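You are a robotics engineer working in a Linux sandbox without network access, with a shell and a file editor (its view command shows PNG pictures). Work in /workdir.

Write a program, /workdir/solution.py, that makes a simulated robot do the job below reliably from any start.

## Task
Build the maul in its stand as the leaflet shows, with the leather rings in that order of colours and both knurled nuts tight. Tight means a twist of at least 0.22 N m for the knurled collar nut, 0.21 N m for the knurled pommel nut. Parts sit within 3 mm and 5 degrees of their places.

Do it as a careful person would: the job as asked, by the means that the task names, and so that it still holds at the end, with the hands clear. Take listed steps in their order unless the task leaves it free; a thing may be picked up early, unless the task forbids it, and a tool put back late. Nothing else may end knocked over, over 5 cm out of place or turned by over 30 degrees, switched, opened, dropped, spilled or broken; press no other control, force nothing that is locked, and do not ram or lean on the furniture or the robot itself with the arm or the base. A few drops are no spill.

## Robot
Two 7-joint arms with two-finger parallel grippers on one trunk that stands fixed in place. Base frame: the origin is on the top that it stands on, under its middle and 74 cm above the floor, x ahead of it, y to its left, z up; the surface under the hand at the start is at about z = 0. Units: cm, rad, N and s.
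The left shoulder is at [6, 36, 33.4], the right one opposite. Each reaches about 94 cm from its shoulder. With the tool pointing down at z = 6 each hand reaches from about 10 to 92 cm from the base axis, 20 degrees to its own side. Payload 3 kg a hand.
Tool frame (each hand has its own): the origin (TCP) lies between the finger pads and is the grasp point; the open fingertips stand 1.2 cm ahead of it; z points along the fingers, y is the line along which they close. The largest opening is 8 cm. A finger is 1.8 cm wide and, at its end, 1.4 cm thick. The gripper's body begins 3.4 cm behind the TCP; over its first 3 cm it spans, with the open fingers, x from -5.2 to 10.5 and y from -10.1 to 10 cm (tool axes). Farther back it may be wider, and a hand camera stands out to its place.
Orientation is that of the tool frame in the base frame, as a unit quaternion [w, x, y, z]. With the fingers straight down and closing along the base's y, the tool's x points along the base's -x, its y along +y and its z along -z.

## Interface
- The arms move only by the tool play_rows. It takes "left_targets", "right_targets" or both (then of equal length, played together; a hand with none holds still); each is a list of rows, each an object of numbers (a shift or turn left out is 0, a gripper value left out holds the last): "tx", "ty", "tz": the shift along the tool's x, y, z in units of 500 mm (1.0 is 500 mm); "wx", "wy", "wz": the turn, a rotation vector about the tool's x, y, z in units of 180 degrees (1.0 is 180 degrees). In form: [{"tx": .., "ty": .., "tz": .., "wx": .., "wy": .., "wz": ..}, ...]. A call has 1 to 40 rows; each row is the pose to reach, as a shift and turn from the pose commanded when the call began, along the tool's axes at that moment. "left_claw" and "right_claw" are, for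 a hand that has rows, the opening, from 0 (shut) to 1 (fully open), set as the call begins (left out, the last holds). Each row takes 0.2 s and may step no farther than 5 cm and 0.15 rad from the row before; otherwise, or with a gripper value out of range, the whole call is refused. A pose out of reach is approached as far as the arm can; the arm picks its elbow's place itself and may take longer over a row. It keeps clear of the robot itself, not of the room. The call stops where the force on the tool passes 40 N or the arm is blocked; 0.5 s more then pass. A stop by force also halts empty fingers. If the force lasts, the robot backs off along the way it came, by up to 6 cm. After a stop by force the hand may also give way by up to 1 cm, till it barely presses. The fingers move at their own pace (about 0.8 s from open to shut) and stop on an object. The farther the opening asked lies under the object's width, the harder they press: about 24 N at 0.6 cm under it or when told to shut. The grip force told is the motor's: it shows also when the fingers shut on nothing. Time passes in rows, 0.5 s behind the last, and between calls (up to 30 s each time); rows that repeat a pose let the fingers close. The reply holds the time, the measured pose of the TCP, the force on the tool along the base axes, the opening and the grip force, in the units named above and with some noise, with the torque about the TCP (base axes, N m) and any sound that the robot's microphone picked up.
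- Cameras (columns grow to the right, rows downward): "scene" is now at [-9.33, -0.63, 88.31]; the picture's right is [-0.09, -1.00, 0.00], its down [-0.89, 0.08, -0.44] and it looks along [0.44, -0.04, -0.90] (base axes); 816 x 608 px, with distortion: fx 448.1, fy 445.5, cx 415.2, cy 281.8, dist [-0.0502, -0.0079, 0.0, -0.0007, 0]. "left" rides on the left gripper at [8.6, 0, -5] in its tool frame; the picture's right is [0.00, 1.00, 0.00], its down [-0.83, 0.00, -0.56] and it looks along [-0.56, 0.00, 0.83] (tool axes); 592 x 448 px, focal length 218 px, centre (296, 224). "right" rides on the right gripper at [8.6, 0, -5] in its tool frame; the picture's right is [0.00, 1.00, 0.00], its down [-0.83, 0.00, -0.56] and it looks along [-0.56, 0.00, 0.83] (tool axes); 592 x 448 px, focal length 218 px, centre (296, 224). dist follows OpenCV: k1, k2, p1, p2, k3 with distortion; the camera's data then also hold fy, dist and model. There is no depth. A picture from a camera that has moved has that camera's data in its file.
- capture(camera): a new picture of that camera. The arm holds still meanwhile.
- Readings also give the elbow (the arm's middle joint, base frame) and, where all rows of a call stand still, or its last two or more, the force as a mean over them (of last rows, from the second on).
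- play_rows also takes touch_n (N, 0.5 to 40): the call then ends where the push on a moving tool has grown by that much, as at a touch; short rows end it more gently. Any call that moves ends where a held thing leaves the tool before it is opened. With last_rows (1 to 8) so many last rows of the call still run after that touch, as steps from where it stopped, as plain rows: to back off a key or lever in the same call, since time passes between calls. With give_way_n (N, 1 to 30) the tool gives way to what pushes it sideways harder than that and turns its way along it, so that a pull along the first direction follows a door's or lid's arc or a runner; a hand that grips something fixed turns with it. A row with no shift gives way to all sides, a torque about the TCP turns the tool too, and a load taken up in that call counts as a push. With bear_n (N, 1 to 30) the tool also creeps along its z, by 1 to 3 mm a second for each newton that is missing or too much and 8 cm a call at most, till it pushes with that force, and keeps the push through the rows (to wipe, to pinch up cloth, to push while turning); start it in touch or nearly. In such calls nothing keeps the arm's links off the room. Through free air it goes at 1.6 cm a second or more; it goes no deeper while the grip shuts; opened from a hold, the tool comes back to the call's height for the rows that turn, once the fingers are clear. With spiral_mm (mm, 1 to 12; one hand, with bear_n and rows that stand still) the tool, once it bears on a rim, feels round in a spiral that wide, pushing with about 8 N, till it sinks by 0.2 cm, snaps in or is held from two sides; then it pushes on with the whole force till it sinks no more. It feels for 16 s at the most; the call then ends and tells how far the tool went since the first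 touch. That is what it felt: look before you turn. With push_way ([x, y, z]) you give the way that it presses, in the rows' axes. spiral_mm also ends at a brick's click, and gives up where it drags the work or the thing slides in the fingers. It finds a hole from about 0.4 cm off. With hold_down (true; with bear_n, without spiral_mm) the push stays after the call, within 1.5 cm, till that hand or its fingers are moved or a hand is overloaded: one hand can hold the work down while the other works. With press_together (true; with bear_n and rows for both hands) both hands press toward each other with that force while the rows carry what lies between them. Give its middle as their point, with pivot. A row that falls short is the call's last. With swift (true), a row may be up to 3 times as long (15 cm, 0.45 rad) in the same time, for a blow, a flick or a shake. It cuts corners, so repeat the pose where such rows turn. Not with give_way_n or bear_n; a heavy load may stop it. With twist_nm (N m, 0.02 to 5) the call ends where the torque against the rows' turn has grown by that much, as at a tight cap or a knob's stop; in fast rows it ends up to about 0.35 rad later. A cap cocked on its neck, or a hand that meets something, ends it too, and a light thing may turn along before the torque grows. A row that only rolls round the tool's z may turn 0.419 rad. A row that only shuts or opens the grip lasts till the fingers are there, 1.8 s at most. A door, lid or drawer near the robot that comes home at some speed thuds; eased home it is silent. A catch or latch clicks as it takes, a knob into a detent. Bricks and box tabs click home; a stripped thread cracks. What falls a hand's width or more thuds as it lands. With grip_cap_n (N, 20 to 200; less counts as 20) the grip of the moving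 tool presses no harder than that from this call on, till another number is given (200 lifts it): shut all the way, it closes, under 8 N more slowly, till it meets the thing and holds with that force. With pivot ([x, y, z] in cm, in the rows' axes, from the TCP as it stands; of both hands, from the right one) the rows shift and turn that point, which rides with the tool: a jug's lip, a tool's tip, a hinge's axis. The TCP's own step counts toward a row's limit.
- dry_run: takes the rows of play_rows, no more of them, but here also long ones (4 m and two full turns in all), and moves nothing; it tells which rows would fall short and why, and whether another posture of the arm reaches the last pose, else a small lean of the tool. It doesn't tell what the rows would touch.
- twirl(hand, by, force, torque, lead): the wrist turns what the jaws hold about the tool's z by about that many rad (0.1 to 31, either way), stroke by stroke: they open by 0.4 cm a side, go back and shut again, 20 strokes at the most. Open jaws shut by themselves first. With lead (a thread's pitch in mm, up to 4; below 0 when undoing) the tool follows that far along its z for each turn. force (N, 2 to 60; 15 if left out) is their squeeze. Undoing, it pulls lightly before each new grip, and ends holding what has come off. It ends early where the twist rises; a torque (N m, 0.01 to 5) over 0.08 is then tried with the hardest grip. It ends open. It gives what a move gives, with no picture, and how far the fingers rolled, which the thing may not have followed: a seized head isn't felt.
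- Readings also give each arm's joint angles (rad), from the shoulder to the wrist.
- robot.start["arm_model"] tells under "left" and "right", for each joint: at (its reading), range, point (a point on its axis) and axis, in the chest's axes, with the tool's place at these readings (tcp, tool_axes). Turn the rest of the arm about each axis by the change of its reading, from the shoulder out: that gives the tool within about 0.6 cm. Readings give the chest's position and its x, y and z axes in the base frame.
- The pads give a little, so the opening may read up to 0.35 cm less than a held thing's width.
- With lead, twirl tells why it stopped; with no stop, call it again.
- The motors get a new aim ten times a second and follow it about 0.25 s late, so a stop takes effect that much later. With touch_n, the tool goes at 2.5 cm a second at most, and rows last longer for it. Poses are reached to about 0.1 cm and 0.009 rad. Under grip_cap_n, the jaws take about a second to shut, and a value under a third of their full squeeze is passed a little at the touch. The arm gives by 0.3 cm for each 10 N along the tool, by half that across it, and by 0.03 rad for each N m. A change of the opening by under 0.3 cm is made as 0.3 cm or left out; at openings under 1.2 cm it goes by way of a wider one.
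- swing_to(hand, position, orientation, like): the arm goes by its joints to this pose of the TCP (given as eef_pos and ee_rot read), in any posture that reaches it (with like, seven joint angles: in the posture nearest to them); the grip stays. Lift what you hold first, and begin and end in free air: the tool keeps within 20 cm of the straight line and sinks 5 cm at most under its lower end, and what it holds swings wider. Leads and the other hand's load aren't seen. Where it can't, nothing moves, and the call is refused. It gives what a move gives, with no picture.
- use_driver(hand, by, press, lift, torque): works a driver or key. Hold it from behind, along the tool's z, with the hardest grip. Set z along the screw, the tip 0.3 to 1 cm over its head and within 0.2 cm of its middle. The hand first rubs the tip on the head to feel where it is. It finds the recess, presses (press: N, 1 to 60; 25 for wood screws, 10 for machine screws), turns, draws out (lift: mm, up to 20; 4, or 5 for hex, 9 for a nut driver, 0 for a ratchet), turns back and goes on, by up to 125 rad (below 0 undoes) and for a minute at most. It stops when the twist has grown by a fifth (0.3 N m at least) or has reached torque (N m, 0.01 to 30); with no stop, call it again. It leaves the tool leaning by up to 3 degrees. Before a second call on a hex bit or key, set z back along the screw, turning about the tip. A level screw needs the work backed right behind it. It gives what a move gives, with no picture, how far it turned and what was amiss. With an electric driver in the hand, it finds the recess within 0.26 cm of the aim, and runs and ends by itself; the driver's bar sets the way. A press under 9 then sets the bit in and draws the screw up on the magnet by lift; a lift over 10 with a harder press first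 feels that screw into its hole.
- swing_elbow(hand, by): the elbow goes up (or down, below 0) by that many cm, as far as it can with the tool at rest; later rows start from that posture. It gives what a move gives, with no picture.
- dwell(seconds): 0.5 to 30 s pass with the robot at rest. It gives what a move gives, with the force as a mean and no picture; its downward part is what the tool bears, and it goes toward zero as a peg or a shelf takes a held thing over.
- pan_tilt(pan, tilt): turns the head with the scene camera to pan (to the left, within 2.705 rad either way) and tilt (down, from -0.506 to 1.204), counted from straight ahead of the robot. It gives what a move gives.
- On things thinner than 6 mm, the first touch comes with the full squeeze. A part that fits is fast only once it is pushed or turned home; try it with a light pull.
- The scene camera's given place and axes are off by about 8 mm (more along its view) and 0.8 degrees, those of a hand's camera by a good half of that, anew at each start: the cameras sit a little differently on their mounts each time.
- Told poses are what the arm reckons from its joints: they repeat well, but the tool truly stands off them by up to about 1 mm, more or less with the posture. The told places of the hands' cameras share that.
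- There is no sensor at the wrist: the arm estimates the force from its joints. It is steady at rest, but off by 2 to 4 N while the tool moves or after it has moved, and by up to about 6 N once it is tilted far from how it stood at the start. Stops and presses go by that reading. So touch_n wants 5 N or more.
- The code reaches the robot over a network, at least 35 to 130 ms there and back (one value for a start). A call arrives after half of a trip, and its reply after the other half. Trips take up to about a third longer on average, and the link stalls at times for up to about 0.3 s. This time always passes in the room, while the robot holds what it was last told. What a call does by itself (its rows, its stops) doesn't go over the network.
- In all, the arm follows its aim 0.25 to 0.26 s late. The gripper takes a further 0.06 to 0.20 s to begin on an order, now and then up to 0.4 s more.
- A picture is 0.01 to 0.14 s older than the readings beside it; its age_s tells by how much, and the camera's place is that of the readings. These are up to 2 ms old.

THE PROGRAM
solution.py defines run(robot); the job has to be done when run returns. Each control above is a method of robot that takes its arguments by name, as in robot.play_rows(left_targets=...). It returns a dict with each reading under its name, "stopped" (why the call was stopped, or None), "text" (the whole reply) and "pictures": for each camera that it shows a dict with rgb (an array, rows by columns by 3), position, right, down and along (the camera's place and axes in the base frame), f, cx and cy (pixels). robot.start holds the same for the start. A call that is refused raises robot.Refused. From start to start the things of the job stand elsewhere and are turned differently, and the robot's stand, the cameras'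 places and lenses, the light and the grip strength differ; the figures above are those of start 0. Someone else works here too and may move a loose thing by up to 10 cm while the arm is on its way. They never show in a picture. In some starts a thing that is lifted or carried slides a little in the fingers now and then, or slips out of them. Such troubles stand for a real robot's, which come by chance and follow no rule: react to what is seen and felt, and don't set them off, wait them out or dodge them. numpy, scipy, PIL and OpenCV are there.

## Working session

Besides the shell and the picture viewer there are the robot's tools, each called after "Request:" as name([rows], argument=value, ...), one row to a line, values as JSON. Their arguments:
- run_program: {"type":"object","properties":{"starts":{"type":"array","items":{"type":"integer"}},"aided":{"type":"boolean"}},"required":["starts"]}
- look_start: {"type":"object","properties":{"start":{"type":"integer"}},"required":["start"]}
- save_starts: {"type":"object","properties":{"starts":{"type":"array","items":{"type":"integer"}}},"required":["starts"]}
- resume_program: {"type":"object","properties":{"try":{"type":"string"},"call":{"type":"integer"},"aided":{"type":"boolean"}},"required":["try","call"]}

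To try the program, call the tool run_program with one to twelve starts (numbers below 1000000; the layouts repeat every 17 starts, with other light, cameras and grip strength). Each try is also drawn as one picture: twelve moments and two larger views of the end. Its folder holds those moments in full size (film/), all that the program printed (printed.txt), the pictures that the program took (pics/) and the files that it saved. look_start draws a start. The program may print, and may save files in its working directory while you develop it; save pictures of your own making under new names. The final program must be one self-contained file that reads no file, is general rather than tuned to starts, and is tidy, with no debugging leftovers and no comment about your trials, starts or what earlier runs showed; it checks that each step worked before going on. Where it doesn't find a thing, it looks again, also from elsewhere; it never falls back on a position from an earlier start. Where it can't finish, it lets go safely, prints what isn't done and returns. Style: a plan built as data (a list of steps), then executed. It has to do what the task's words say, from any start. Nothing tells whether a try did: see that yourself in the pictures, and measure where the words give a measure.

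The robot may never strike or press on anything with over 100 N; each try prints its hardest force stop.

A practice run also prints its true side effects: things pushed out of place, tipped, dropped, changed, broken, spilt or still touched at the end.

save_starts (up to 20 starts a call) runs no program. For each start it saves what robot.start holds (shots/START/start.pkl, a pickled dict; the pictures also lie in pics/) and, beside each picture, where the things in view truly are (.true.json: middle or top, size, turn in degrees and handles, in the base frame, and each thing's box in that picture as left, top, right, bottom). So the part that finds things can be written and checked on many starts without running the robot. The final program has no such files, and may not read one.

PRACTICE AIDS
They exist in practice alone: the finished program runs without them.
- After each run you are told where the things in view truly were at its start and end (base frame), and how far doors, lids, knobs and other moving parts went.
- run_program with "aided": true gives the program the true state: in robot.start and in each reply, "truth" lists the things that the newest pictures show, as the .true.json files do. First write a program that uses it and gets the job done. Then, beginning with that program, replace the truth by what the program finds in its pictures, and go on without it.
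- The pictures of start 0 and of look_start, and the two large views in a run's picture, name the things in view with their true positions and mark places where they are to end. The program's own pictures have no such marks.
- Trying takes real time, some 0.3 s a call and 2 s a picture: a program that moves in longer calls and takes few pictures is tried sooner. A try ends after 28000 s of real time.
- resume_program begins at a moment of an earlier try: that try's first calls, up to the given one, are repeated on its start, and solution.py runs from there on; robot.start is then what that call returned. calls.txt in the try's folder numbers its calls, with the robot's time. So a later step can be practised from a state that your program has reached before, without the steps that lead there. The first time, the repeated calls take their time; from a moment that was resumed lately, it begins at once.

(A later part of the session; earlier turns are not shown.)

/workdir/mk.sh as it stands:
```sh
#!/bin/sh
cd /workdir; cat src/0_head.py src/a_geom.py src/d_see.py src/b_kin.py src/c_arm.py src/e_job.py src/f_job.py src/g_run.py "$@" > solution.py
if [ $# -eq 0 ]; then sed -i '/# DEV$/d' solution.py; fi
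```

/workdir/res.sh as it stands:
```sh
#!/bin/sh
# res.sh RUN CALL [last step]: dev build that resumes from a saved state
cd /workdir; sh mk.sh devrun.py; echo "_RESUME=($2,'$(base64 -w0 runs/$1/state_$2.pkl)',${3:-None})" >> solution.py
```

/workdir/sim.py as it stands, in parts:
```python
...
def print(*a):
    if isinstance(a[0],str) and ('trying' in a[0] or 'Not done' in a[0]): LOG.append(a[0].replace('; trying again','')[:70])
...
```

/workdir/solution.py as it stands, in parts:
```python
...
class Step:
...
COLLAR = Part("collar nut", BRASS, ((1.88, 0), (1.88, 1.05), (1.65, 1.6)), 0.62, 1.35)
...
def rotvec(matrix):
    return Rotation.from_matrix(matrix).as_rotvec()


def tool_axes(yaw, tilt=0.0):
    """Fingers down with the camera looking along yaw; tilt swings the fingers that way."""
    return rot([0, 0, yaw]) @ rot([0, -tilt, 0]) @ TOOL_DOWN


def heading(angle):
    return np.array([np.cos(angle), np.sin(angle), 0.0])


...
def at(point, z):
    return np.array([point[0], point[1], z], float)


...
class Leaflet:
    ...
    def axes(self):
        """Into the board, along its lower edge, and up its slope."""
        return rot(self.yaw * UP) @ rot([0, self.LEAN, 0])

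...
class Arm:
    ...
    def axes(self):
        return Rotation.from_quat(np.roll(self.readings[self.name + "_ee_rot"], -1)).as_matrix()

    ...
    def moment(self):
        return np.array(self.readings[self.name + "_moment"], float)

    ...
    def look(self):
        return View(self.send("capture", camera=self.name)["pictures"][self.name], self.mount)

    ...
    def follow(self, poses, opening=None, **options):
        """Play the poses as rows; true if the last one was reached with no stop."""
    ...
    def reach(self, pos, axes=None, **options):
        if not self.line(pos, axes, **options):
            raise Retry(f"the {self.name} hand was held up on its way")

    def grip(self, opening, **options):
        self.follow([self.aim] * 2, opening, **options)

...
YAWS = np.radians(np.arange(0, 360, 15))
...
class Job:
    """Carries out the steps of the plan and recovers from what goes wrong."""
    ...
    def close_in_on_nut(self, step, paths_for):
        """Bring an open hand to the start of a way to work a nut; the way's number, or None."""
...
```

Request:
run_program(starts=[69,70,73,74,75,76,77,78,80,81,82,84], aided=true)

```text
start 69: the program ran to its end; ended at 1199 s after 634 calls; force stops 0; side effects: none; picture: runs/046_start69/film.png
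truly, at the start (base frame, cm): maul core middle [59.9, 31.3, 10.2], turned -16.0 degrees; wide brass washer middle [42.9, 25.7, 0.4], turned 9.0 degrees; nylon head middle [14.1, 20.8, 3.0], turned 160.0 degrees; black leather ring middle [26.9, 2.3, 0.5], turned 98.0 degrees; cream leather ring middle [27.4, 31.3, 0.5], turned -12.0 degrees; brown leather ring middle [31.0, -24.6, 0.5], turned 38.0 degrees; brown leather ring middle [26.9, -13.1, 0.5], turned 7.0 degrees; red leather ring middle [9.8, -21.8, 0.5], turned 72.0 degrees; brown leather ring middle [44.0, 0.7, 0.5], turned -72.0 degrees; brown leather ring middle [36.7, -7.0, 0.5], turned 100.0 degrees; cream leather ring middle [16.4, 7.3, 0.5], turned 80.0 degrees; black leather ring middle [41.2, -23.3, 0.5], turned 101.0 degrees; butt plate middle [28.1, 15.9, 0.4], turned 44.0 degrees; knurled collar nut middle [29.4, 24.6, 0.8], turned 118.0 degrees; knurled pommel nut middle [34.8, 16.3, 1.1], turned -174.0 degrees; maul leaflet middle [61.0, -0.6, 13.3], turned -92.0 degrees
truly, at the end (base frame, cm): nylon head middle [36.0, 4.5, 6.0], turned 154.0 degrees; black leather ring middle [36.0, 4.5, 19.1], turned 142.0 degrees; cream leather ring middle [36.0, 4.6, 12.1], turned -91.0 degrees; brown leather ring middle [36.0, 4.5, 17.1], turned 40.0 degrees; brown leather ring middle [36.0, 4.5, 16.1], turned -9.0 degrees; red leather ring middle [36.0, 4.6, 15.1], turned -18.0 degrees; brown leather ring middle [36.0, 4.6, 13.1], turned 13.0 degrees; brown leather ring middle [36.0, 4.6, 14.1], turned 117.0 degrees; cream leather ring middle [36.0, 4.5, 18.1], turned 80.0 degrees; black leather ring middle [36.0, 4.5, 11.1], turned 55.0 degrees; butt plate middle [36.0, 4.5, 20.0], turned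 43.0 degrees; knurled collar nut middle [36.0, 4.5, 9.8], turned 107.0 degrees; knurled pommel nut middle [36.0, 4.5, 21.5], turned 179.0 degrees
#568 the pommel nut is not where it was seen; trying again
#633 The maul is built.
cpu 40 calls 634

start 70: the program ran to its end; ended at 1261 s after 708 calls; force stops 0; side effects: none; picture: runs/046_start70/film.png
truly, at the start (base frame, cm): maul core middle [26.7, 39.9, 10.2], turned -15.0 degrees; wide brass washer middle [25.5, -0.1, 0.4], turned -118.0 degrees; nylon head middle [30.5, 21.6, 3.0], turned -114.0 degrees; black leather ring middle [40.4, 25.9, 0.5], turned 13.0 degrees; cream leather ring middle [29.1, -17.4, 0.5], turned -88.0 degrees; brown leather ring middle [12.0, -13.7, 0.5], turned 45.0 degrees; brown leather ring middle [17.6, -3.2, 0.5], turned -153.0 degrees; red leather ring middle [40.4, 0.4, 0.5], turned 32.0 degrees; brown leather ring middle [43.1, -15.3, 0.5], turned 157.0 degrees; brown leather ring middle [39.5, 13.1, 0.5], turned -128.0 degrees; cream leather ring middle [22.4, 7.1, 0.5], turned 166.0 degrees; black leather ring middle [29.1, -29.6, 0.5], turned 63.0 degrees; butt plate middle [34.1, 42.2, 0.4], turned -151.0 degrees; knurled collar nut middle [16.3, 23.3, 0.8], turned 23.0 degrees; knurled pommel nut middle [20.7, 16.3, 1.1], turned 161.0 degrees; maul leaflet middle [54.5, 11.5, 13.3], turned -89.0 degrees
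truly, at the end (base frame, cm): maul core middle [31.0, 9.5, 11.4], turned 31.0 degrees; nylon head middle [31.0, 9.4, 6.0], turned -129.0 degrees; black leather ring middle [31.0, 9.5, 19.1], turned 106.0 degrees; cream leather ring middle [31.0, 9.5, 18.1], turned -56.0 degrees; brown leather ring middle [31.0, 9.5, 13.1], turned 49.0 degrees; brown leather ring middle [31.0, 9.5, 16.1], turned -105.0 degrees; red leather ring middle [31.0, 9.5, 15.1], turned 125.0 degrees; brown leather ring middle [31.0, 9.5, 14.1], turned 161.0 degrees; brown leather ring middle [31.0, 9.5, 17.1], turned 171.0 degrees; cream leather ring middle [31.0, 9.5, 12.1], turned -87.0 degrees; black leather ring middle [31.0, 9.5, 11.1], turned 157.0 degrees; butt plate middle [31.0, 9.5, 19.9], turned 18.0 degrees; knurled collar nut middle [31.0, 9.5, 9.8], turned -5.0 degrees; knurled pommel nut middle [31.0, 9.5, 21.4], turned -130.0 degrees
#141 the brass washer is not where it was seen; trying again
#707 The maul is built.
cpu 49 calls 708

start 73: the program ran to its end; ended at 1134 s after 595 calls; force stops 0; side effects: none; picture: runs/046_start73/film.png
truly, at the start (base frame, cm): maul core middle [32.1, 26.7, 10.2], turned -22.0 degrees; wide brass washer middle [41.1, 31.3, 0.4], turned 178.0 degrees; nylon head middle [36.9, 16.3, 3.0], turned -54.0 degrees; black leather ring middle [25.7, -32.3, 0.5], turned -27.0 degrees; cream leather ring middle [23.1, 0.3, 0.5], turned -66.0 degrees; brown leather ring middle [28.5, -23.4, 0.5], turned -74.0 degrees; brown leather ring middle [39.7, -19.5, 0.5], turned 178.0 degrees; red leather ring middle [47.4, -31.0, 0.5], turned 44.0 degrees; brown leather ring middle [15.2, -8.0, 0.5], turned 152.0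 degrees; brown leather ring middle [29.2, 17.6, 0.5], turned -50.0 degrees; cream leather ring middle [38.7, -12.4, 0.5], turned -123.0 degrees; black leather ring middle [45.4, -1.0, 0.5], turned -141.0 degrees; butt plate middle [26.6, -10.2, 0.4], turned -128.0 degrees; knurled collar nut middle [38.9, 23.9, 0.8], turned 103.0 degrees; knurled pommel nut middle [43.0, 6.3, 1.1], turned -91.0 degrees; maul leaflet middle [61.2, 1.0, 13.3], turned -88.0 degrees
truly, at the end (base frame, cm): maul core middle [36.0, 4.5, 11.4], turned -88.0 degrees; nylon head middle [36.1, 4.5, 6.0], turned -67.0 degrees; black leather ring middle [36.0, 4.5, 19.1], turned 4.0 degrees; cream leather ring middle [36.0, 4.5, 12.1], turned -46.0 degrees; brown leather ring middle [36.0, 4.5, 17.1], turned -42.0 degrees; brown leather ring middle [36.0, 4.5, 14.1], turned 178.0 degrees; red leather ring middle [36.0, 4.5, 15.1], turned 120.0 degrees; brown leather ring middle [36.0, 4.5, 13.1], turned -145.0 degrees; brown leather ring middle [36.0, 4.5, 16.1], turned -50.0 degrees; cream leather ring middle [36.0, 4.5, 18.1], turned -91.0 degrees; black leather ring middle [36.0, 4.5, 11.1], turned -65.0 degrees; butt plate middle [36.0, 4.5, 20.0], turned -110.0 degrees; knurled collar nut middle [36.0, 4.5, 9.8], turned 142.0 degrees; knurled pommel nut middle [36.0, 4.5, 21.5], turned 110.0 degrees
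#592 The maul is built.
cpu 37 calls 593

start 74: the program ran to its end; ended at 1134 s after 607 calls; force stops 0; side effects: none; picture: runs/046_start74/film.png
truly, at the start (base frame, cm): maul core middle [23.0, 22.8, 10.2], turned -40.0 degrees; wide brass washer middle [45.6, 26.1, 0.4], turned 154.0 degrees; nylon head middle [32.8, 20.1, 3.0], turned 11.0 degrees; black leather ring middle [35.2, -18.9, 0.5], turned 141.0 degrees; cream leather ring middle [57.5, -22.1, 0.5], turned -121.0 degrees; brown leather ring middle [46.4, 3.8, 0.5], turned -151.0 degrees; brown leather ring middle [26.3, 7.0, 0.5], turned 178.0 degrees; red leather ring middle [40.1, 14.4, 0.5], turned -32.0 degrees; brown leather ring middle [18.0, 8.1, 0.5], turned -177.0 degrees; brown leather ring middle [27.6, -5.9, 0.5], turned 92.0 degrees; cream leather ring middle [27.7, 1.0, 0.5], turned 81.0 degrees; black leather ring middle [40.3, -9.7, 0.5], turned -67.0 degrees; butt plate middle [46.7, 13.9, 0.4], turned -46.0 degrees; knurled collar nut middle [24.9, -15.6, 0.8], turned -125.0 degrees; knurled pommel nut middle [22.0, 15.5, 1.1], turned 79.0 degrees; maul leaflet middle [61.5, 5.7, 13.3], turned -91.0 degrees
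truly, at the end (base frame, cm): maul core middle [36.0, 4.5, 11.4], turned -29.0 degrees; nylon head middle [36.0, 4.4, 6.0], turned 27.0 degrees; black leather ring middle [36.0, 4.5, 19.1], turned 169.0 degrees; cream leather ring middle [36.0, 4.5, 12.1], turned -96.0 degrees; brown leather ring middle [36.0, 4.5, 14.1], turned -89.0 degrees; brown leather ring middle [36.0, 4.5, 16.1], turned -61.0 degrees; red leather ring middle [36.0, 4.5, 15.1], turned -43.0 degrees; brown leather ring middle [36.0, 4.5, 13.1], turned 156.0 degrees; brown leather ring middle [36.0, 4.5, 17.1], turned 96.0 degrees; cream leather ring middle [36.0, 4.5, 18.1], turned 21.0 degrees; black leather ring middle [36.1, 4.5, 11.1], turned -46.0 degrees; butt plate middle [36.0, 4.5, 19.9], turned -135.0 degrees; knurled collar nut middle [36.0, 4.5, 9.8], turned -97.0 degrees; knurled pommel nut middle [36.0, 4.5, 21.4], turned 140.0 degrees
#606 The maul is built.
cpu 36 calls 607

start 75: the program ran to its end; ended at 1100 s after 607 calls; force stops 0; side effects: none; picture: runs/046_start75/film.png
truly, at the start (base frame, cm): maul core middle [38.1, 32.3, 10.2], turned -179.0 degrees; wide brass washer middle [43.7, 3.0, 0.4], turned -160.0 degrees; nylon head middle [31.9, 23.4, 3.0], turned 40.0 degrees; black leather ring middle [23.6, 13.4, 0.5], turned 14.0 degrees; cream leather ring middle [19.2, 21.5, 0.5], turned 10.0 degrees; brown leather ring middle [56.8, -28.5, 0.5], turned -153.0 degrees; brown leather ring middle [35.0, -6.6, 0.5], turned -113.0 degrees; red leather ring middle [26.5, 5.8, 0.5], turned -19.0 degrees; brown leather ring middle [26.4, -4.4, 0.5], turned -171.0 degrees; brown leather ring middle [43.2, -8.6, 0.5], turned -16.0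 degrees; cream leather ring middle [23.1, -18.8, 0.5], turned -20.0 degrees; black leather ring middle [36.9, -21.7, 0.5], turned -62.0 degrees; butt plate middle [43.9, 39.0, 0.4], turned -118.0 degrees; knurled collar nut middle [43.7, 25.6, 0.8], turned -91.0 degrees; knurled pommel nut middle [46.9, 32.4, 1.1], turned -121.0 degrees; maul leaflet middle [59.5, 7.1, 13.3], turned -91.0 degrees
truly, at the end (base frame, cm): nylon head middle [36.0, 4.5, 6.0], turned 38.0 degrees; black leather ring middle [36.0, 4.5, 19.1], turned 89.0 degrees; cream leather ring middle [36.0, 4.5, 12.1], turned -3.0 degrees; brown leather ring middle [36.0, 4.5, 13.1], turned -107.0 degrees; brown leather ring middle [36.0, 4.5, 14.1], turned -87.0 degrees; red leather ring middle [36.0, 4.5, 15.1], turned 45.0 degrees; brown leather ring middle [36.0, 4.5, 17.1], turned -154.0 degrees; brown leather ring middle [36.0, 4.5, 16.1], turned 107.0 degrees; cream leather ring middle [36.0, 4.5, 18.1], turned -18.0 degrees; black leather ring middle [36.0, 4.5, 11.1], turned -32.0 degrees; butt plate middle [36.0, 4.5, 19.9], turned -164.0 degrees; knurled collar nut middle [36.0, 4.5, 9.8], turned -48.0 degrees; knurled pommel nut middle [36.0, 4.5, 21.4], turned -177.0 degrees
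#550 the pommel nut has slipped out of the fingers; trying again
#606 The maul is built.
cpu 36 calls 607

start 76: the program ran to its end; ended at 1164 s after 652 calls; force stops 0; side effects: none; picture: runs/046_start76/film.png
truly, at the start (base frame, cm): maul core middle [45.2, 13.8, 10.2], turned 28.0 degrees; wide brass washer middle [19.1, 2.8, 0.4], turned 34.0 degrees; nylon head middle [35.4, 44.3, 3.0], turned 147.0 degrees; black leather ring middle [43.5, 3.7, 0.5], turned -161.0 degrees; cream leather ring middle [27.0, 11.3, 0.5], turned -168.0 degrees; brown leather ring middle [32.6, -15.4, 0.5], turned -40.0 degrees; brown leather ring middle [30.2, 4.5, 0.5], turned 15.0 degrees; red leather ring middle [30.8, -27.0, 0.5], turned 11.0 degrees; brown leather ring middle [28.8, -8.6, 0.5], turned 136.0 degrees; brown leather ring middle [53.9, -25.1, 0.5], turned 58.0 degrees; cream leather ring middle [41.7, -16.4, 0.5], turned -81.0 degrees; black leather ring middle [40.5, -6.9, 0.5], turned -122.0 degrees; butt plate middle [19.6, 23.4, 0.4], turned 148.0 degrees; knurled collar nut middle [42.9, 21.7, 0.8], turned 12.0 degrees; knurled pommel nut middle [16.0, 12.2, 1.1], turned -154.0 degrees; maul leaflet middle [60.4, 9.7, 13.3], turned -89.0 degrees
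truly, at the end (base frame, cm): maul core middle [36.0, 9.5, 11.4], turned -150.0 degrees; nylon head middle [36.0, 9.5, 6.0], turned 12.0 degrees; black leather ring middle [36.0, 9.5, 11.1], turned -12.0 degrees; cream leather ring middle [36.0, 9.5, 18.1], turned -105.0 degrees; brown leather ring middle [36.0, 9.5, 17.1], turned -39.0 degrees; brown leather ring middle [36.0, 9.5, 14.1], turned 18.0 degrees; red leather ring middle [36.0, 9.5, 15.1], turned 50.0 degrees; brown leather ring middle [36.0, 9.5, 16.1], turned 106.0 degrees; brown leather ring middle [36.0, 9.5, 13.1], turned 105.0 degrees; cream leather ring middle [36.0, 9.5, 12.1], turned -140.0 degrees; black leather ring middle [36.0, 9.5, 19.1], turned -91.0 degrees; butt plate middle [36.0, 9.5, 20.0], turned 118.0 degrees; knurled collar nut middle [36.0, 9.5, 9.8], turned -117.0 degrees; knurled pommel nut middle [36.0, 9.5, 21.5], turned -160.0 degrees
#314 the right arm was stopped on its way; trying again
#651 The maul is built.
cpu 43 calls 652

start 77: the program ran to its end; ended at 1145 s after 636 calls; force stops 0; side effects: none; picture: runs/046_start77/film.png
truly, at the start (base frame, cm): maul core middle [34.9, 22.8, 10.2], turned 114.0 degrees; wide brass washer middle [17.6, 24.8, 0.4], turned -93.0 degrees; nylon head middle [22.4, 38.4, 3.0], turned -94.0 degrees; black leather ring middle [30.2, 15.8, 0.5], turned 97.0 degrees; cream leather ring middle [13.5, -13.6, 0.5], turned 42.0 degrees; brown leather ring middle [20.3, -15.7, 0.5], turned -29.0 degrees; brown leather ring middle [26.3, -23.4, 0.5], turned 67.0 degrees; red leather ring middle [14.2, 8.8, 0.5], turned 50.0 degrees; brown leather ring middle [-1.1, -16.6, 0.5], turned 7.0 degrees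; brown leather ring middle [36.0, -12.6, 0.5], turned 82.0 degrees; cream leather ring middle [17.2, 0.8, 0.5], turned 111.0 degrees; black leather ring middle [28.6, -6.8, 0.5], turned -80.0 degrees; butt plate middle [39.5, 32.4, 0.4], turned 141.0 degrees; knurled collar nut middle [26.3, 25.2, 0.8], turned -86.0 degrees; knurled pommel nut middle [24.3, 20.0, 1.1], turned 78.0 degrees; maul leaflet middle [50.4, 4.5, 13.3], turned -90.0 degrees
truly, at the end (base frame, cm): maul core middle [26.0, 4.5, 11.4], turned 91.0 degrees; nylon head middle [26.0, 4.5, 6.0], turned -29.0 degrees; black leather ring middle [26.0, 4.5, 19.1], turned 84.0 degrees; cream leather ring middle [26.0, 4.5, 12.1], turned 129.0 degrees; brown leather ring middle [26.0, 4.5, 16.1], turned -10.0 degrees; brown leather ring middle [26.0, 4.5, 14.1], turned 69.0 degrees; red leather ring middle [26.0, 4.5, 15.1], turned 69.0 degrees; brown leather ring middle [26.0, 4.5, 13.1], turned -64.0 degrees; brown leather ring middle [26.0, 4.5, 17.1], turned -6.0 degrees; cream leather ring middle [26.0, 4.5, 18.1], turned 114.0 degrees; black leather ring middle [26.0, 4.5, 11.1], turned -60.0 degrees; butt plate middle [26.0, 4.5, 20.0], turned 157.0 degrees; knurled collar nut middle [26.0, 4.5, 9.8], turned -81.0 degrees; knurled pommel nut middle [26.0, 4.5, 21.5], turned 96.0 degrees
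#634 The maul is built.
cpu 46 calls 635

start 78: the program ran to its end; ended at 1249 s after 697 calls; force stops 0; side effects: none; picture: runs/046_start78/film.png
truly, at the start (base frame, cm): maul core middle [43.9, 28.8, 10.2], turned 56.0 degrees; wide brass washer middle [34.9, -13.8, 0.4], turned -29.0 degrees; nylon head middle [13.8, 25.7, 3.0], turned -164.0 degrees; black leather ring middle [11.7, -7.1, 0.5], turned 30.0 degrees; cream leather ring middle [34.2, 12.7, 0.5], turned -151.0 degrees; brown leather ring middle [22.9, -1.0, 0.5], turned -46.0 degrees; brown leather ring middle [45.2, 2.1, 0.5], turned -146.0 degrees; red leather ring middle [46.8, -32.2, 0.5], turned 86.0 degrees; brown leather ring middle [38.8, -20.7, 0.5], turned -13.0 degrees; brown leather ring middle [25.5, -30.2, 0.5], turned -27.0 degrees; cream leather ring middle [32.8, -34.9, 0.5], turned -156.0 degrees; black leather ring middle [38.2, -6.3, 0.5], turned 139.0 degrees; butt plate middle [19.2, 15.3, 0.4], turned -31.0 degrees; knurled collar nut middle [33.9, 18.9, 0.8], turned -15.0 degrees; knurled pommel nut middle [27.1, 8.4, 1.1], turned -103.0 degrees; maul leaflet middle [60.6, -1.0, 13.3], turned -93.0 degrees
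truly, at the end (base frame, cm): maul core middle [36.0, 4.5, 11.4], turned 150.0 degrees; nylon head middle [36.0, 4.4, 6.0], turned -97.0 degrees; black leather ring middle [36.0, 4.5, 19.1], turned 76.0 degrees; cream leather ring middle [36.0, 4.5, 18.1], turned 120.0 degrees; brown leather ring middle [36.0, 4.5, 16.1], turned -152.0 degrees; brown leather ring middle [36.0, 4.5, 17.1], turned -84.0 degrees; red leather ring middle [36.0, 4.5, 15.1], turned 77.0 degrees; brown leather ring middle [36.0, 4.5, 14.1], turned 45.0 degrees; brown leather ring middle [36.0, 4.5, 13.1], turned 56.0 degrees; cream leather ring middle [36.0, 4.5, 12.1], turned -110.0 degrees; black leather ring middle [36.0, 4.5, 11.1], turned 142.0 degrees; butt plate middle [36.0, 4.5, 19.9], turned 77.0 degrees; knurled collar nut middle [36.0, 4.5, 9.8], turned -43.0 degrees; knurled pommel nut middle [36.0, 4.5, 21.4], turned -50.0 degrees
#232 the collar nut is not where it was seen; trying again
#609 the butt plate has slipped out of the fingers; trying again
#696 The maul is built.
cpu 52 calls 697

start 80: the program ran to its end; ended at 1180 s after 677 calls; force stops 0; side effects: none; picture: runs/046_start80/film.png
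truly, at the start (base frame, cm): maul core middle [34.5, 27.0, 10.2], turned -167.0 degrees; wide brass washer middle [27.3, 11.7, 0.4], turned -77.0 degrees; nylon head middle [39.2, 45.7, 3.0], turned -146.0 degrees; black leather ring middle [22.3, 24.4, 0.5], turned -169.0 degrees; cream leather ring middle [17.6, 7.7, 0.5], turned -69.0 degrees; brown leather ring middle [44.8, 13.7, 0.5], turned -34.0 degrees; brown leather ring middle [42.1, -22.7, 0.5], turned 68.0 degrees; red leather ring middle [35.6, -18.3, 0.5], turned 147.0 degrees; brown leather ring middle [44.0, 25.5, 0.5], turned -79.0 degrees; brown leather ring middle [34.8, 3.4, 0.5], turned -111.0 degrees; cream leather ring middle [22.9, -10.9, 0.5], turned 32.0 degrees; black leather ring middle [38.6, -6.4, 0.5], turned 171.0 degrees; butt plate middle [28.5, 4.0, 0.4], turned 137.0 degrees; knurled collar nut middle [28.3, 19.1, 0.8], turned 168.0 degrees; maul leaflet middle [58.8, 18.1, 13.3], turned -90.0 degrees; blank spacer middle [35.0, -33.5, 1.1], turned -90.0 degrees
truly, at the end (base frame, cm): maul core middle [36.0, 14.5, 11.4], turned -29.0 degrees; nylon head middle [35.9, 14.5, 6.0], turned -11.0 degrees; black leather ring middle [36.0, 14.5, 19.1], turned 178.0 degrees; cream leather ring middle [36.0, 14.5, 18.1], turned -83.0 degrees; brown leather ring middle [36.0, 14.5, 16.1], turned -106.0 degrees; brown leather ring middle [36.0, 14.5, 13.1], turned 47.0 degrees; red leather ring middle [36.0, 14.5, 15.1], turned 136.0 degrees; brown leather ring middle [36.0, 14.5, 17.1], turned -166.0 degrees; brown leather ring middle [36.0, 14.5, 14.1], turned -135.0 degrees; cream leather ring middle [36.0, 14.5, 12.1], turned 48.0 degrees; black leather ring middle [35.9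, 14.6, 11.1], turned -140.0 degrees; butt plate middle [36.0, 14.5, 20.0], turned 138.0 degrees; knurled collar nut middle [36.0, 14.5, 9.8], turned -117.0 degrees; knurled pommel nut middle [36.0, 14.5, 21.4], turned -37.0 degrees
#676 The maul is built.
cpu 42 calls 677

start 81: the program ran to its end; ended at 1307 s after 711 calls; force stops 0; side effects: none; picture: runs/046_start81/film.png
truly, at the start (base frame, cm): maul core middle [37.0, 26.2, 10.2], turned 7.0 degrees; wide brass washer middle [44.9, 21.1, 0.4], turned -127.0 degrees; nylon head middle [30.8, 37.4, 3.0], turned 87.0 degrees; black leather ring middle [30.5, -11.7, 0.5], turned 30.0 degrees; cream leather ring middle [20.7, 11.0, 0.5], turned 89.0 degrees; brown leather ring middle [40.1, -14.4, 0.5], turned -7.0 degrees; brown leather ring middle [36.0, -21.1, 0.5], turned -59.0 degrees; red leather ring middle [36.5, 15.0, 0.5], turned -42.0 degrees; brown leather ring middle [16.7, -4.2, 0.5], turned -60.0 degrees; brown leather ring middle [55.2, -26.8, 0.5], turned 163.0 degrees; cream leather ring middle [44.8, -5.9, 0.5], turned 107.0 degrees; black leather ring middle [24.4, -11.9, 0.5], turned -55.0 degrees; butt plate middle [27.1, 5.6, 0.4], turned 13.0 degrees; knurled collar nut middle [14.2, 7.4, 0.8], turned -67.0 degrees; knurled pommel nut middle [47.9, 10.3, 1.1], turned -163.0 degrees; maul leaflet middle [61.2, 2.7, 13.3], turned -90.0 degrees
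truly, at the end (base frame, cm): nylon head middle [36.1, 4.4, 6.0], turned -24.0 degrees; black leather ring middle [36.0, 4.5, 11.1], turned -87.0 degrees; cream leather ring middle [36.0, 4.5, 18.1], turned -163.0 degrees; brown leather ring middle [36.0, 4.5, 17.1], turned 43.0 degrees; brown leather ring middle [36.0, 4.5, 16.1], turned -44.0 degrees; red leather ring middle [36.0, 4.5, 15.1], turned -53.0 degrees; brown leather ring middle [36.0, 4.5, 14.1], turned -41.0 degrees; brown leather ring middle [36.0, 4.5, 13.1], turned -142.0 degrees; cream leather ring middle [36.0, 4.5, 12.1], turned -143.0 degrees; black leather ring middle [36.0, 4.5, 19.1], turned -54.0 degrees; butt plate middle [36.0, 4.5, 20.0], turned 74.0 degrees; knurled collar nut middle [36.0, 4.5, 9.8], turned -109.0 degrees; knurled pommel nut middle [36.0, 4.5, 21.5], turned 112.0 degrees
#710 The maul is built.
cpu 35 calls 711

start 82: the program ran to its end; ended at 1271 s after 739 calls; force stops 0; side effects: none; picture: runs/046_start82/film.png
truly, at the start (base frame, cm): maul core middle [23.8, 37.4, 10.2], turned 91.0 degrees; wide brass washer middle [40.2, -9.0, 0.4], turned -29.0 degrees; nylon head middle [25.2, 24.6, 3.0], turned -99.0 degrees; black leather ring middle [50.6, -19.0, 0.5], turned 123.0 degrees; cream leather ring middle [13.0, 15.6, 0.5], turned 136.0 degrees; brown leather ring middle [27.2, -12.5, 0.5], turned 123.0 degrees; brown leather ring middle [20.3, -4.1, 0.5], turned 14.0 degrees; red leather ring middle [9.3, 2.2, 0.5], turned -147.0 degrees; brown leather ring middle [20.6, 12.8, 0.5], turned -115.0 degrees; brown leather ring middle [35.6, -2.2, 0.5], turned -164.0 degrees; cream leather ring middle [35.1, -19.0,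 0.5], turned 80.0 degrees; black leather ring middle [16.2, -14.2, 0.5], turned 106.0 degrees; butt plate middle [35.8, 37.5, 0.4], turned -129.0 degrees; knurled collar nut middle [36.9, 29.4, 0.8], turned 134.0 degrees; knurled pommel nut middle [37.7, 3.3, 1.1], turned -87.0 degrees; maul leaflet middle [55.5, 6.9, 13.3], turned -88.0 degrees
truly, at the end (base frame, cm): maul core middle [31.0, 9.5, 11.4], turned 29.0 degrees; nylon head middle [31.0, 9.5, 6.0], turned -116.0 degrees; black leather ring middle [31.0, 9.5, 19.1], turned 108.0 degrees; cream leather ring middle [31.0, 9.5, 12.1], turned 107.0 degrees; brown leather ring middle [31.0, 9.5, 14.1], turned 46.0 degrees; brown leather ring middle [31.0, 9.5, 16.1], turned 61.0 degrees; red leather ring middle [31.0, 9.5, 15.1], turned 160.0 degrees; brown leather ring middle [31.0, 9.5, 13.1], turned -23.0 degrees; brown leather ring middle [31.0, 9.4, 17.1], turned -135.0 degrees; cream leather ring middle [31.0, 9.5, 18.1], turned 49.0 degrees; black leather ring middle [31.0, 9.5, 11.1], turned 149.0 degrees; butt plate middle [31.0, 9.5, 20.0], turned -160.0 degrees; knurled collar nut middle [31.0, 9.5, 9.8], turned 88.0 degrees; knurled pommel nut middle [31.0, 9.5, 21.5], turned -12.0 degrees
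#116 the core has slipped out of the fingers; trying again
#164 the brass washer is not where it was seen; trying again
#169 the brass washer is not where it was seen; trying again
#738 The maul is built.
cpu 58 calls 739

start 84: the program ran to its end; ended at 1552 s after 941 calls; force stops 0; side effects: none; picture: runs/046_start84/film.png
truly, at the start (base frame, cm): maul core middle [25.0, 52.8, 10.2], turned -45.0 degrees; wide brass washer middle [35.3, 70.4, 0.4], turned 66.0 degrees; nylon head middle [10.7, 63.7, 3.0], turned -74.0 degrees; black leather ring middle [39.4, 23.4, 0.5], turned 54.0 degrees; cream leather ring middle [37.9, 6.4, 0.5], turned 169.0 degrees; brown leather ring middle [27.2, 39.6, 0.5], turned -50.0 degrees; brown leather ring middle [41.9, 17.0, 0.5], turned -24.0 degrees; red leather ring middle [18.8, 48.1, 0.5], turned 73.0 degrees; brown leather ring middle [41.7, 50.8, 0.5], turned -127.0 degrees; brown leather ring middle [30.5, 28.3, 0.5], turned -105.0 degrees; cream leather ring middle [57.6, 14.8, 0.5], turned -126.0 degrees; black leather ring middle [13.6, 19.4, 0.5], turned 3.0 degrees; butt plate middle [38.5, 60.5, 0.4], turned 2.0 degrees; knurled collar nut middle [39.4, 32.7, 0.8], turned -146.0 degrees; knurled pommel nut middle [42.8, 70.7, 1.1], turned 150.0 degrees; letter m type middle [43.0, -9.5, 1.3], turned -90.0 degrees
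truly, at the end (base frame, cm): nylon head middle [36.0, 44.5, 6.0], turned -176.0 degrees; black leather ring middle [35.9, 44.5, 19.1], turned -65.0 degrees; cream leather ring middle [36.0, 44.5, 12.1], turned 155.0 degrees; brown leather ring middle [35.9, 44.5, 14.1], turned -75.0 degrees; brown leather ring middle [35.9, 44.5, 17.1], turned -112.0 degrees; red leather ring middle [35.9, 44.5, 15.1], turned -44.0 degrees; brown leather ring middle [35.9, 44.5, 16.1], turned -171.0 degrees; brown leather ring middle [36.0, 44.5, 13.1], turned 50.0 degrees; cream leather ring middle [35.9, 44.5, 18.1], turned 71.0 degrees; black leather ring middle [36.0, 44.6, 11.1], turned -98.0 degrees; butt plate middle [36.0, 44.5, 20.0], turned -162.0 degrees; knurled collar nut middle [36.0, 44.5, 9.8], turned 107.0 degrees; knurled pommel nut middle [36.0, 44.5, 21.5], turned 107.0 degrees; name stamp leaflet middle [60.4, -29.5, 13.3], turned -90.0 degrees
#484 The collar nut is wrung with the hardest grip, but a twist of 0.22 N m was not felt.
#576 the cream leather ring has slid in the fingers; trying again
#868 the pommel nut has slid in the fingers; trying again
#939 The maul is built.
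cpu 56 calls 940
```

```bash
cd /workdir; cp -r src src_046; for s in 69 70 73 74 75 76 77 78 80 81 82 84; do python3 - $s <<'E'
import re,sys
s=sys.argv[1]; L=open(f'/workdir/runs/046_start{s}/log.txt').read().split('\n'); o=s+':'
for l in L:
    if m:=re.match(r'stroke (\S+) twist (\S+)',l): o+=(' ' if float(m[1])<0.4 else ' L')+str(round(float(m[2])*100))
    if m:=re.match(r'#\d+ find_gap (\w)\S* nut (\S+).*z \[(.*?),',l): o+=f' [{m[1]}{m[2]}]'
    if ' twirl' in l: o+=' T'+('!' if 'twist' in l else '')
print(o)
E
done; awk -F'[# ]' '$2>=305 && $2<=320' runs/046_start76/log.txt | cut -c1-300; sed -n 308,318p runs/046_start76/calls.txt
```

```text
69: [c1.08] L3 L0 L-11 L0 L-1 L-1 L0 L1 L-1 L-2 L-3 L2 L-7 L6 L-1 [c0.18] L-4 L2 [c0.07] 0 0 -2 -2 9 40 41 [c0.02] [p0.77] T [p0.38] T [p0.08] T [p-0.16] T! [p-0.06] T! [p-0.15]
70: [c1.0] L-1 L-1 L1 L-10 L0 L-3 L-2 L-2 L2 L-2 L-3 L2 L7 L-3 [c0.09] 2 -2 -7 -4 1 -3 0 2 3 3 2 -3 -1 24 56 [c-0.05] [p0.81] T [p0.5] T [p0.17] T! [p0.02] T! [p0.01]
73: [c1.08] L4 L-10 L11 L3 L1 L2 L4 L-4 L1 L-45 L-14 L-8 L0 L7 L1 [c0.06] -3 -4 0 26 -14 7 -7 69 [c-0.01] [p0.8] T [p0.44] T [p0.17] T! [p0.05] T! [p0.1]
74: [c1.03] L-3 L18 L-1 L-1 L-1 L1 L0 L6 L0 L1 L-2 L-5 L2 L-6 L5 [c0.05] -2 -1 3 2 -10 -3 1 -1 -1 2 1 9 80 56 [c-0.05] [p0.76] T [p0.48] T [p0.18] T! [p-0.03] T! [p0.01]
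75: [c1.04] L9 L7 L-2 L6 L1 L-2 L6 L-1 L-4 L-7 L-6 L5 L9 L-2 L-7 [c0.11] 4 -1 4 14 9 -2 -1 5 3 23 58 [c0.02] [p0.72] T [p0.45] T [p0.13] T! [p-0.06] T! [p0.03]
76: [c1.05] L1 L-2 L-1 L-2 L-8 L2 L4 L3 L-4 L-4 L-2 L-6 L0 L4 L0 [c0.05] 2 0 -1 -9 9 -13 3 -17 5 28 55 [c-0.01] [p0.78] T [p0.45] T [p0.14] T! [p0.01] T! [p0.01]
77: [c1.08] L-8 L-1 L2 L-4 L-2 L-5 L0 L-3 L-7 L-2 L-1 L-1 L4 L1 L4 [c0.1] -1 1 0 0 -2 -4 19 31 34 [c0.03] [p0.79] T [p0.45] T [p0.17] T! [p0.09] T! [p-0.0]
78: [c1.12] L3 L1 L-2 L-6 L-3 L0 L0 L-2 L4 L-15 L-10 L-14 L-4 L5 L4 L13 [c0.06] 0 21 63 40 [c0.04] [p0.8] T [p0.45] T [p0.18] T! [p-0.16] T! [p-0.16]
80: [c0.98] L1 L-2 L-2 L-3 L0 L-3 L5 L-1 L-2 L0 L-2 L-2 L1 L0 [c0.12] 1 1 2 5 0 4 1 -4 4 0 -3 -3 1 -1 0 3 22 35 4 33 [c-0.06] [p0.79] T [p0.46] T [p0.16] T! [p-0.03] T! [p0.05]
81: [c1.12] L0 L1 L5 L0 L-2 L7 L-3 L-2 L-3 L9 L3 L3 L-9 L-2 L3 L3 [c0.08] 3 1 10 36 14 1 11 5 -1 15 15 6 3 1 21 12 12 5 9 5 14 4 15 3 4 -21 10 5 9 8 -1 13 12 6 10 7 [c0.04] [p0.74] T [p0.45] T [p0.1] T! [p0.02] T! [p-0.0]
82: [c1.0] L5 L-2 L-1 L-2 L2 L-1 L9 L2 L4 L0 L8 L-8 L2 L7 [c0.06] -1 0 3 -2 -5 -3 -1 0 -9 -16 -4 -2 1 12 32 21 5 14 24 [c-0.07] [p0.77] T [p0.47] T [p0.16] T! [p-0.07] T! [p-0.0]
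84: [c0.97] L0 L-2 L0 L-5 L1 L-5 L-14 L-5 L10 L5 L-2 L-2 L-4 L-8 L-2 L2 L-2 L3 L-2 L-15 [c0.08] -1 -2 5 -3 -2 -2 0 0 3 -3 -6 -1 4 2 -3 -2 8 18 10 10 3 -2 16 9 16 9 12 -2 16 12 10 15 7 8 17 10 [c-0.11] [p0.66] T [p0.37] T [p0.06] T [p-0.09] T! [p-0.19] T! [p-0.14]
#307 sharpen black leather ring [43.52  3.64  0.  ] 0.0 0.75 TRUE [43.5, 3.7, 0.5] yaw -161.0 tilt 0 z [0.0, 1.0]
#312 find_held black leather ring foot [43.69  3.51  0.  ] intool [-0.15 -0.03  1.35] lean [ 1.9 -0. ] yaw -0.0 TRUE [43.5, 3.5, 0.6] yaw -162.0 tilt 0 z [0.1, 1.1]
#314 549.5 swing r [42.63, 3.72, 26.31] F [1.3, -0.5, 0.2] w 0.0 stopped (right hand): the held thing left the tool; the commanded pose is now the measured one
308 538.9 s dry_run
309 539.9 s play_rows
310 543.6 s play_rows
311 544.7 s play_rows
312 544.8 s capture
313 547.0 s play_rows
314 549.5 s swing_to
315 551.7 s swing_to
316 555.0 s swing_to
317 558.2 s swing_to
318 559.6 s swing_to
```

```bash
cd /workdir; for s in 81 84; do grep "STATE done [67]$" runs/046_start$s/log.txt; done; cat > probe2.py <<'E'

def _probe(self, step):
    step=Step("x", COLLAR, 9.0, twist=0.22, pitch=0.175)
    part, lead = step.part, step.pitch / (2 * np.pi)
    def pose(arm, yaw, turn=0.0, out=0.0, rise=0.0):
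        return at(arm.axis - out * heading(yaw), step.seat + 1.7 + rise - turn * lead), tool_axes(yaw - turn, 0.96)
    for span in (2.4, 1.6, 1.0):
        number = self.close_in_on_nut(step, lambda arm: [
            [pose(arm, yaw, 0, out, 3.5) for out in (9, 4.5, 0)]
            + [pose(arm, yaw, turn) for turn in np.linspace(0, span, 9)] for yaw in YAWS])
        if number is not None: break
    arm, yaw = self.arm, YAWS[number]
    out=arm.aim
    arm.reach(*pose(arm,yaw,rise=3.5)); arm.reach(*pose(arm,yaw),pace=1.5)
    _print(arm.name,span,arm.joints)
    def lag(): return round(float(rotvec(arm.aim[1]@arm.axes.T)[2])*-1000)
    def tr():
        arm.look(); return [t['yaw'] for t in _SPY.truth if 'collar' in t['name'] or 'maul core' in t['name']]
    for g,turn,n in ((0,.35,3),(0,.35,3),(1,.35,3),(1,.35,3),(0,.35,3),(1,.35,3),(0,.15,3),(1,.15,3),(1,.15,3),(0,.35,8),(1,.35,8),(1,.35,8)):
        arm.grip(0 if g else part.opening); m0=arm.moment[2]; gf=arm.readings[arm.name+'_grip_force']; w=arm.width
        turns=np.linspace(0,turn,n+1)
        arm.follow([pose(arm,yaw,t) for t in turns[1:]]); m1=arm.moment[2]; l1=lag(); f=arm.force; M=arm.moment; w1=arm.width
        arm.follow([arm.aim]*3); m2=arm.moment[2]
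        arm.grip(part.opening); m3=arm.moment[2]; l3=lag()
        arm.follow([pose(arm,yaw,t) for t in turns[::-1]])
        _print(g,turn,n,'grip',gf,w,w1,'M',m0,m1,m2,m3,'lag',l1,l3,f,tr())
    arm.reach(*pose(arm,yaw,rise=3.5)); arm.reach(*out)
Job.thread=_probe
E
sh res.sh 046_start84 $(grep "STATE done 7$" runs/046_start84/log.txt | cut -d' ' -f1 | tr -d '#') 8; cat probe2.py >> solution.py; python3 -c "import ast;ast.parse(open('solution.py').read())"
```

```text
#170 STATE done 6
#391 STATE done 7
#248 STATE done 6
#486 STATE done 7
```

Request:
resume_program(try="046_start84", call=486, aided=true)

```text
start 84: the program ran to its end; ended at 875 s after 82 calls; force stops 0; side effects: none; picture: runs/047_start84/film.png
truly, at the start (base frame, cm): maul core middle [25.0, 52.8, 10.2], turned -45.0 degrees; wide brass washer middle [35.3, 70.4, 0.4], turned 66.0 degrees; nylon head middle [10.7, 63.7, 3.0], turned -74.0 degrees; black leather ring middle [39.4, 23.4, 0.5], turned 54.0 degrees; cream leather ring middle [37.9, 6.4, 0.5], turned 169.0 degrees; brown leather ring middle [27.2, 39.6, 0.5], turned -50.0 degrees; brown leather ring middle [41.9, 17.0, 0.5], turned -24.0 degrees; red leather ring middle [18.8, 48.1, 0.5], turned 73.0 degrees; brown leather ring middle [41.7, 50.8, 0.5], turned -127.0 degrees; brown leather ring middle [30.5, 28.3, 0.5], turned -105.0 degrees; cream leather ring middle [57.6, 14.8, 0.5], turned -126.0 degrees; black leather ring middle [13.6, 19.4, 0.5], turned 3.0 degrees; butt plate middle [38.5, 60.5, 0.4], turned 2.0 degrees; knurled collar nut middle [39.4, 32.7, 0.8], turned -146.0 degrees; knurled pommel nut middle [42.8, 70.7, 1.1], turned 150.0 degrees; letter m type middle [43.0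, -9.5, 1.3], turned -90.0 degrees
truly, at the end (base frame, cm): maul core middle [36.0, 44.5, 11.4], turned 28.0 degrees; wide brass washer middle [36.0, 44.5, 2.6], turned -25.0 degrees; nylon head middle [35.9, 44.5, 6.0], turned 178.0 degrees; black leather ring middle [39.4, 23.4, 0.5], turned 54.0 degrees; cream leather ring middle [37.9, 6.4, 0.5], turned 169.0 degrees; brown leather ring middle [41.9, 17.0, 0.5], turned -24.0 degrees; brown leather ring middle [30.5, 28.3, 0.5], turned -105.0 degrees; cream leather ring middle [57.6, 14.8, 0.5], turned -126.0 degrees; black leather ring middle [13.6, 19.4, 0.5], turned 3.0 degrees; butt plate middle [38.5, 60.5, 0.4], turned 2.0 degrees; knurled collar nut middle [36.0, 44.5, 9.8], turned 113.0 degrees; knurled pommel nut middle [42.8, 70.7, 1.1], turned 150.0 degrees; name stamp leaflet middle [60.4, -29.5, 13.3], turned -90.0 degrees
left 1.6 [-0.83  0.06  0.14  2.83  1.24  1.02 -2.84]
0 0.35 3 grip 0.1 5.15 5.15 M -0.23 -0.14 -0.13 -0.12 lag -2 1 [-0.1 -0.6 -0.2] [28.0, 114.0]
0 0.35 3 grip 0.0 5.15 5.15 M -0.14 -0.09 -0.1 -0.08 lag 3 4 [-0.6 -0.6 -0.3] [28.0, 114.0]
1 0.35 3 grip 24.7 3.72 3.65 M -0.19 -0.12 -0.13 -0.15 lag 2 2 [ 0.  -0.2 -0.4] [28.0, 114.0]
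1 0.35 3 grip 25.1 3.72 3.65 M -0.15 -0.17 -0.16 -0.26 lag -1 1 [ 1.2 -1.5 -1.2] [28.0, 114.0]
0 0.35 3 grip 0.0 5.15 5.15 M -0.23 -0.33 -0.28 -0.29 lag 2 2 [ 0.9 -0.4 -0.2] [28.0, 114.0]
1 0.35 3 grip 24.9 3.72 3.65 M -0.14 -0.05 -0.09 -0.11 lag 2 3 [1.3 1.6 1.1] [28.0, 114.0]
0 0.15 3 grip 0.0 5.15 5.15 M -0.21 -0.21 -0.22 -0.22 lag -2 -1 [-0.3 -0.3 -0.7] [28.0, 114.0]
1 0.15 3 grip 25.1 3.72 3.72 M -0.03 0.1 0.08 -0.12 lag 4 1 [ 1.4 -0.8 -0.4] [28.0, 114.0]
1 0.15 3 grip 25.1 3.72 3.75 M -0.09 0.0 -0.04 -0.15 lag 4 1 [ 1.4  1.6 -0.5] [28.0, 114.0]
0 0.35 8 grip 0.0 5.12 5.12 M -0.21 -0.09 -0.09 -0.09 lag 1 3 [-0.9 -1.   0.1] [28.0, 114.0]
1 0.35 8 grip 24.9 3.72 3.65 M -0.21 -0.13 -0.13 -0.18 lag 2 2 [0.7 0.9 0.3] [28.0, 113.0]
1 0.35 8 grip 24.8 3.72 3.65 M -0.11 0.09 0.06 -0.1 lag 0 1 [-1.9 -1.1  0.1] [28.0, 113.0]
#567 The maul is built.
cpu 1 calls 568
```

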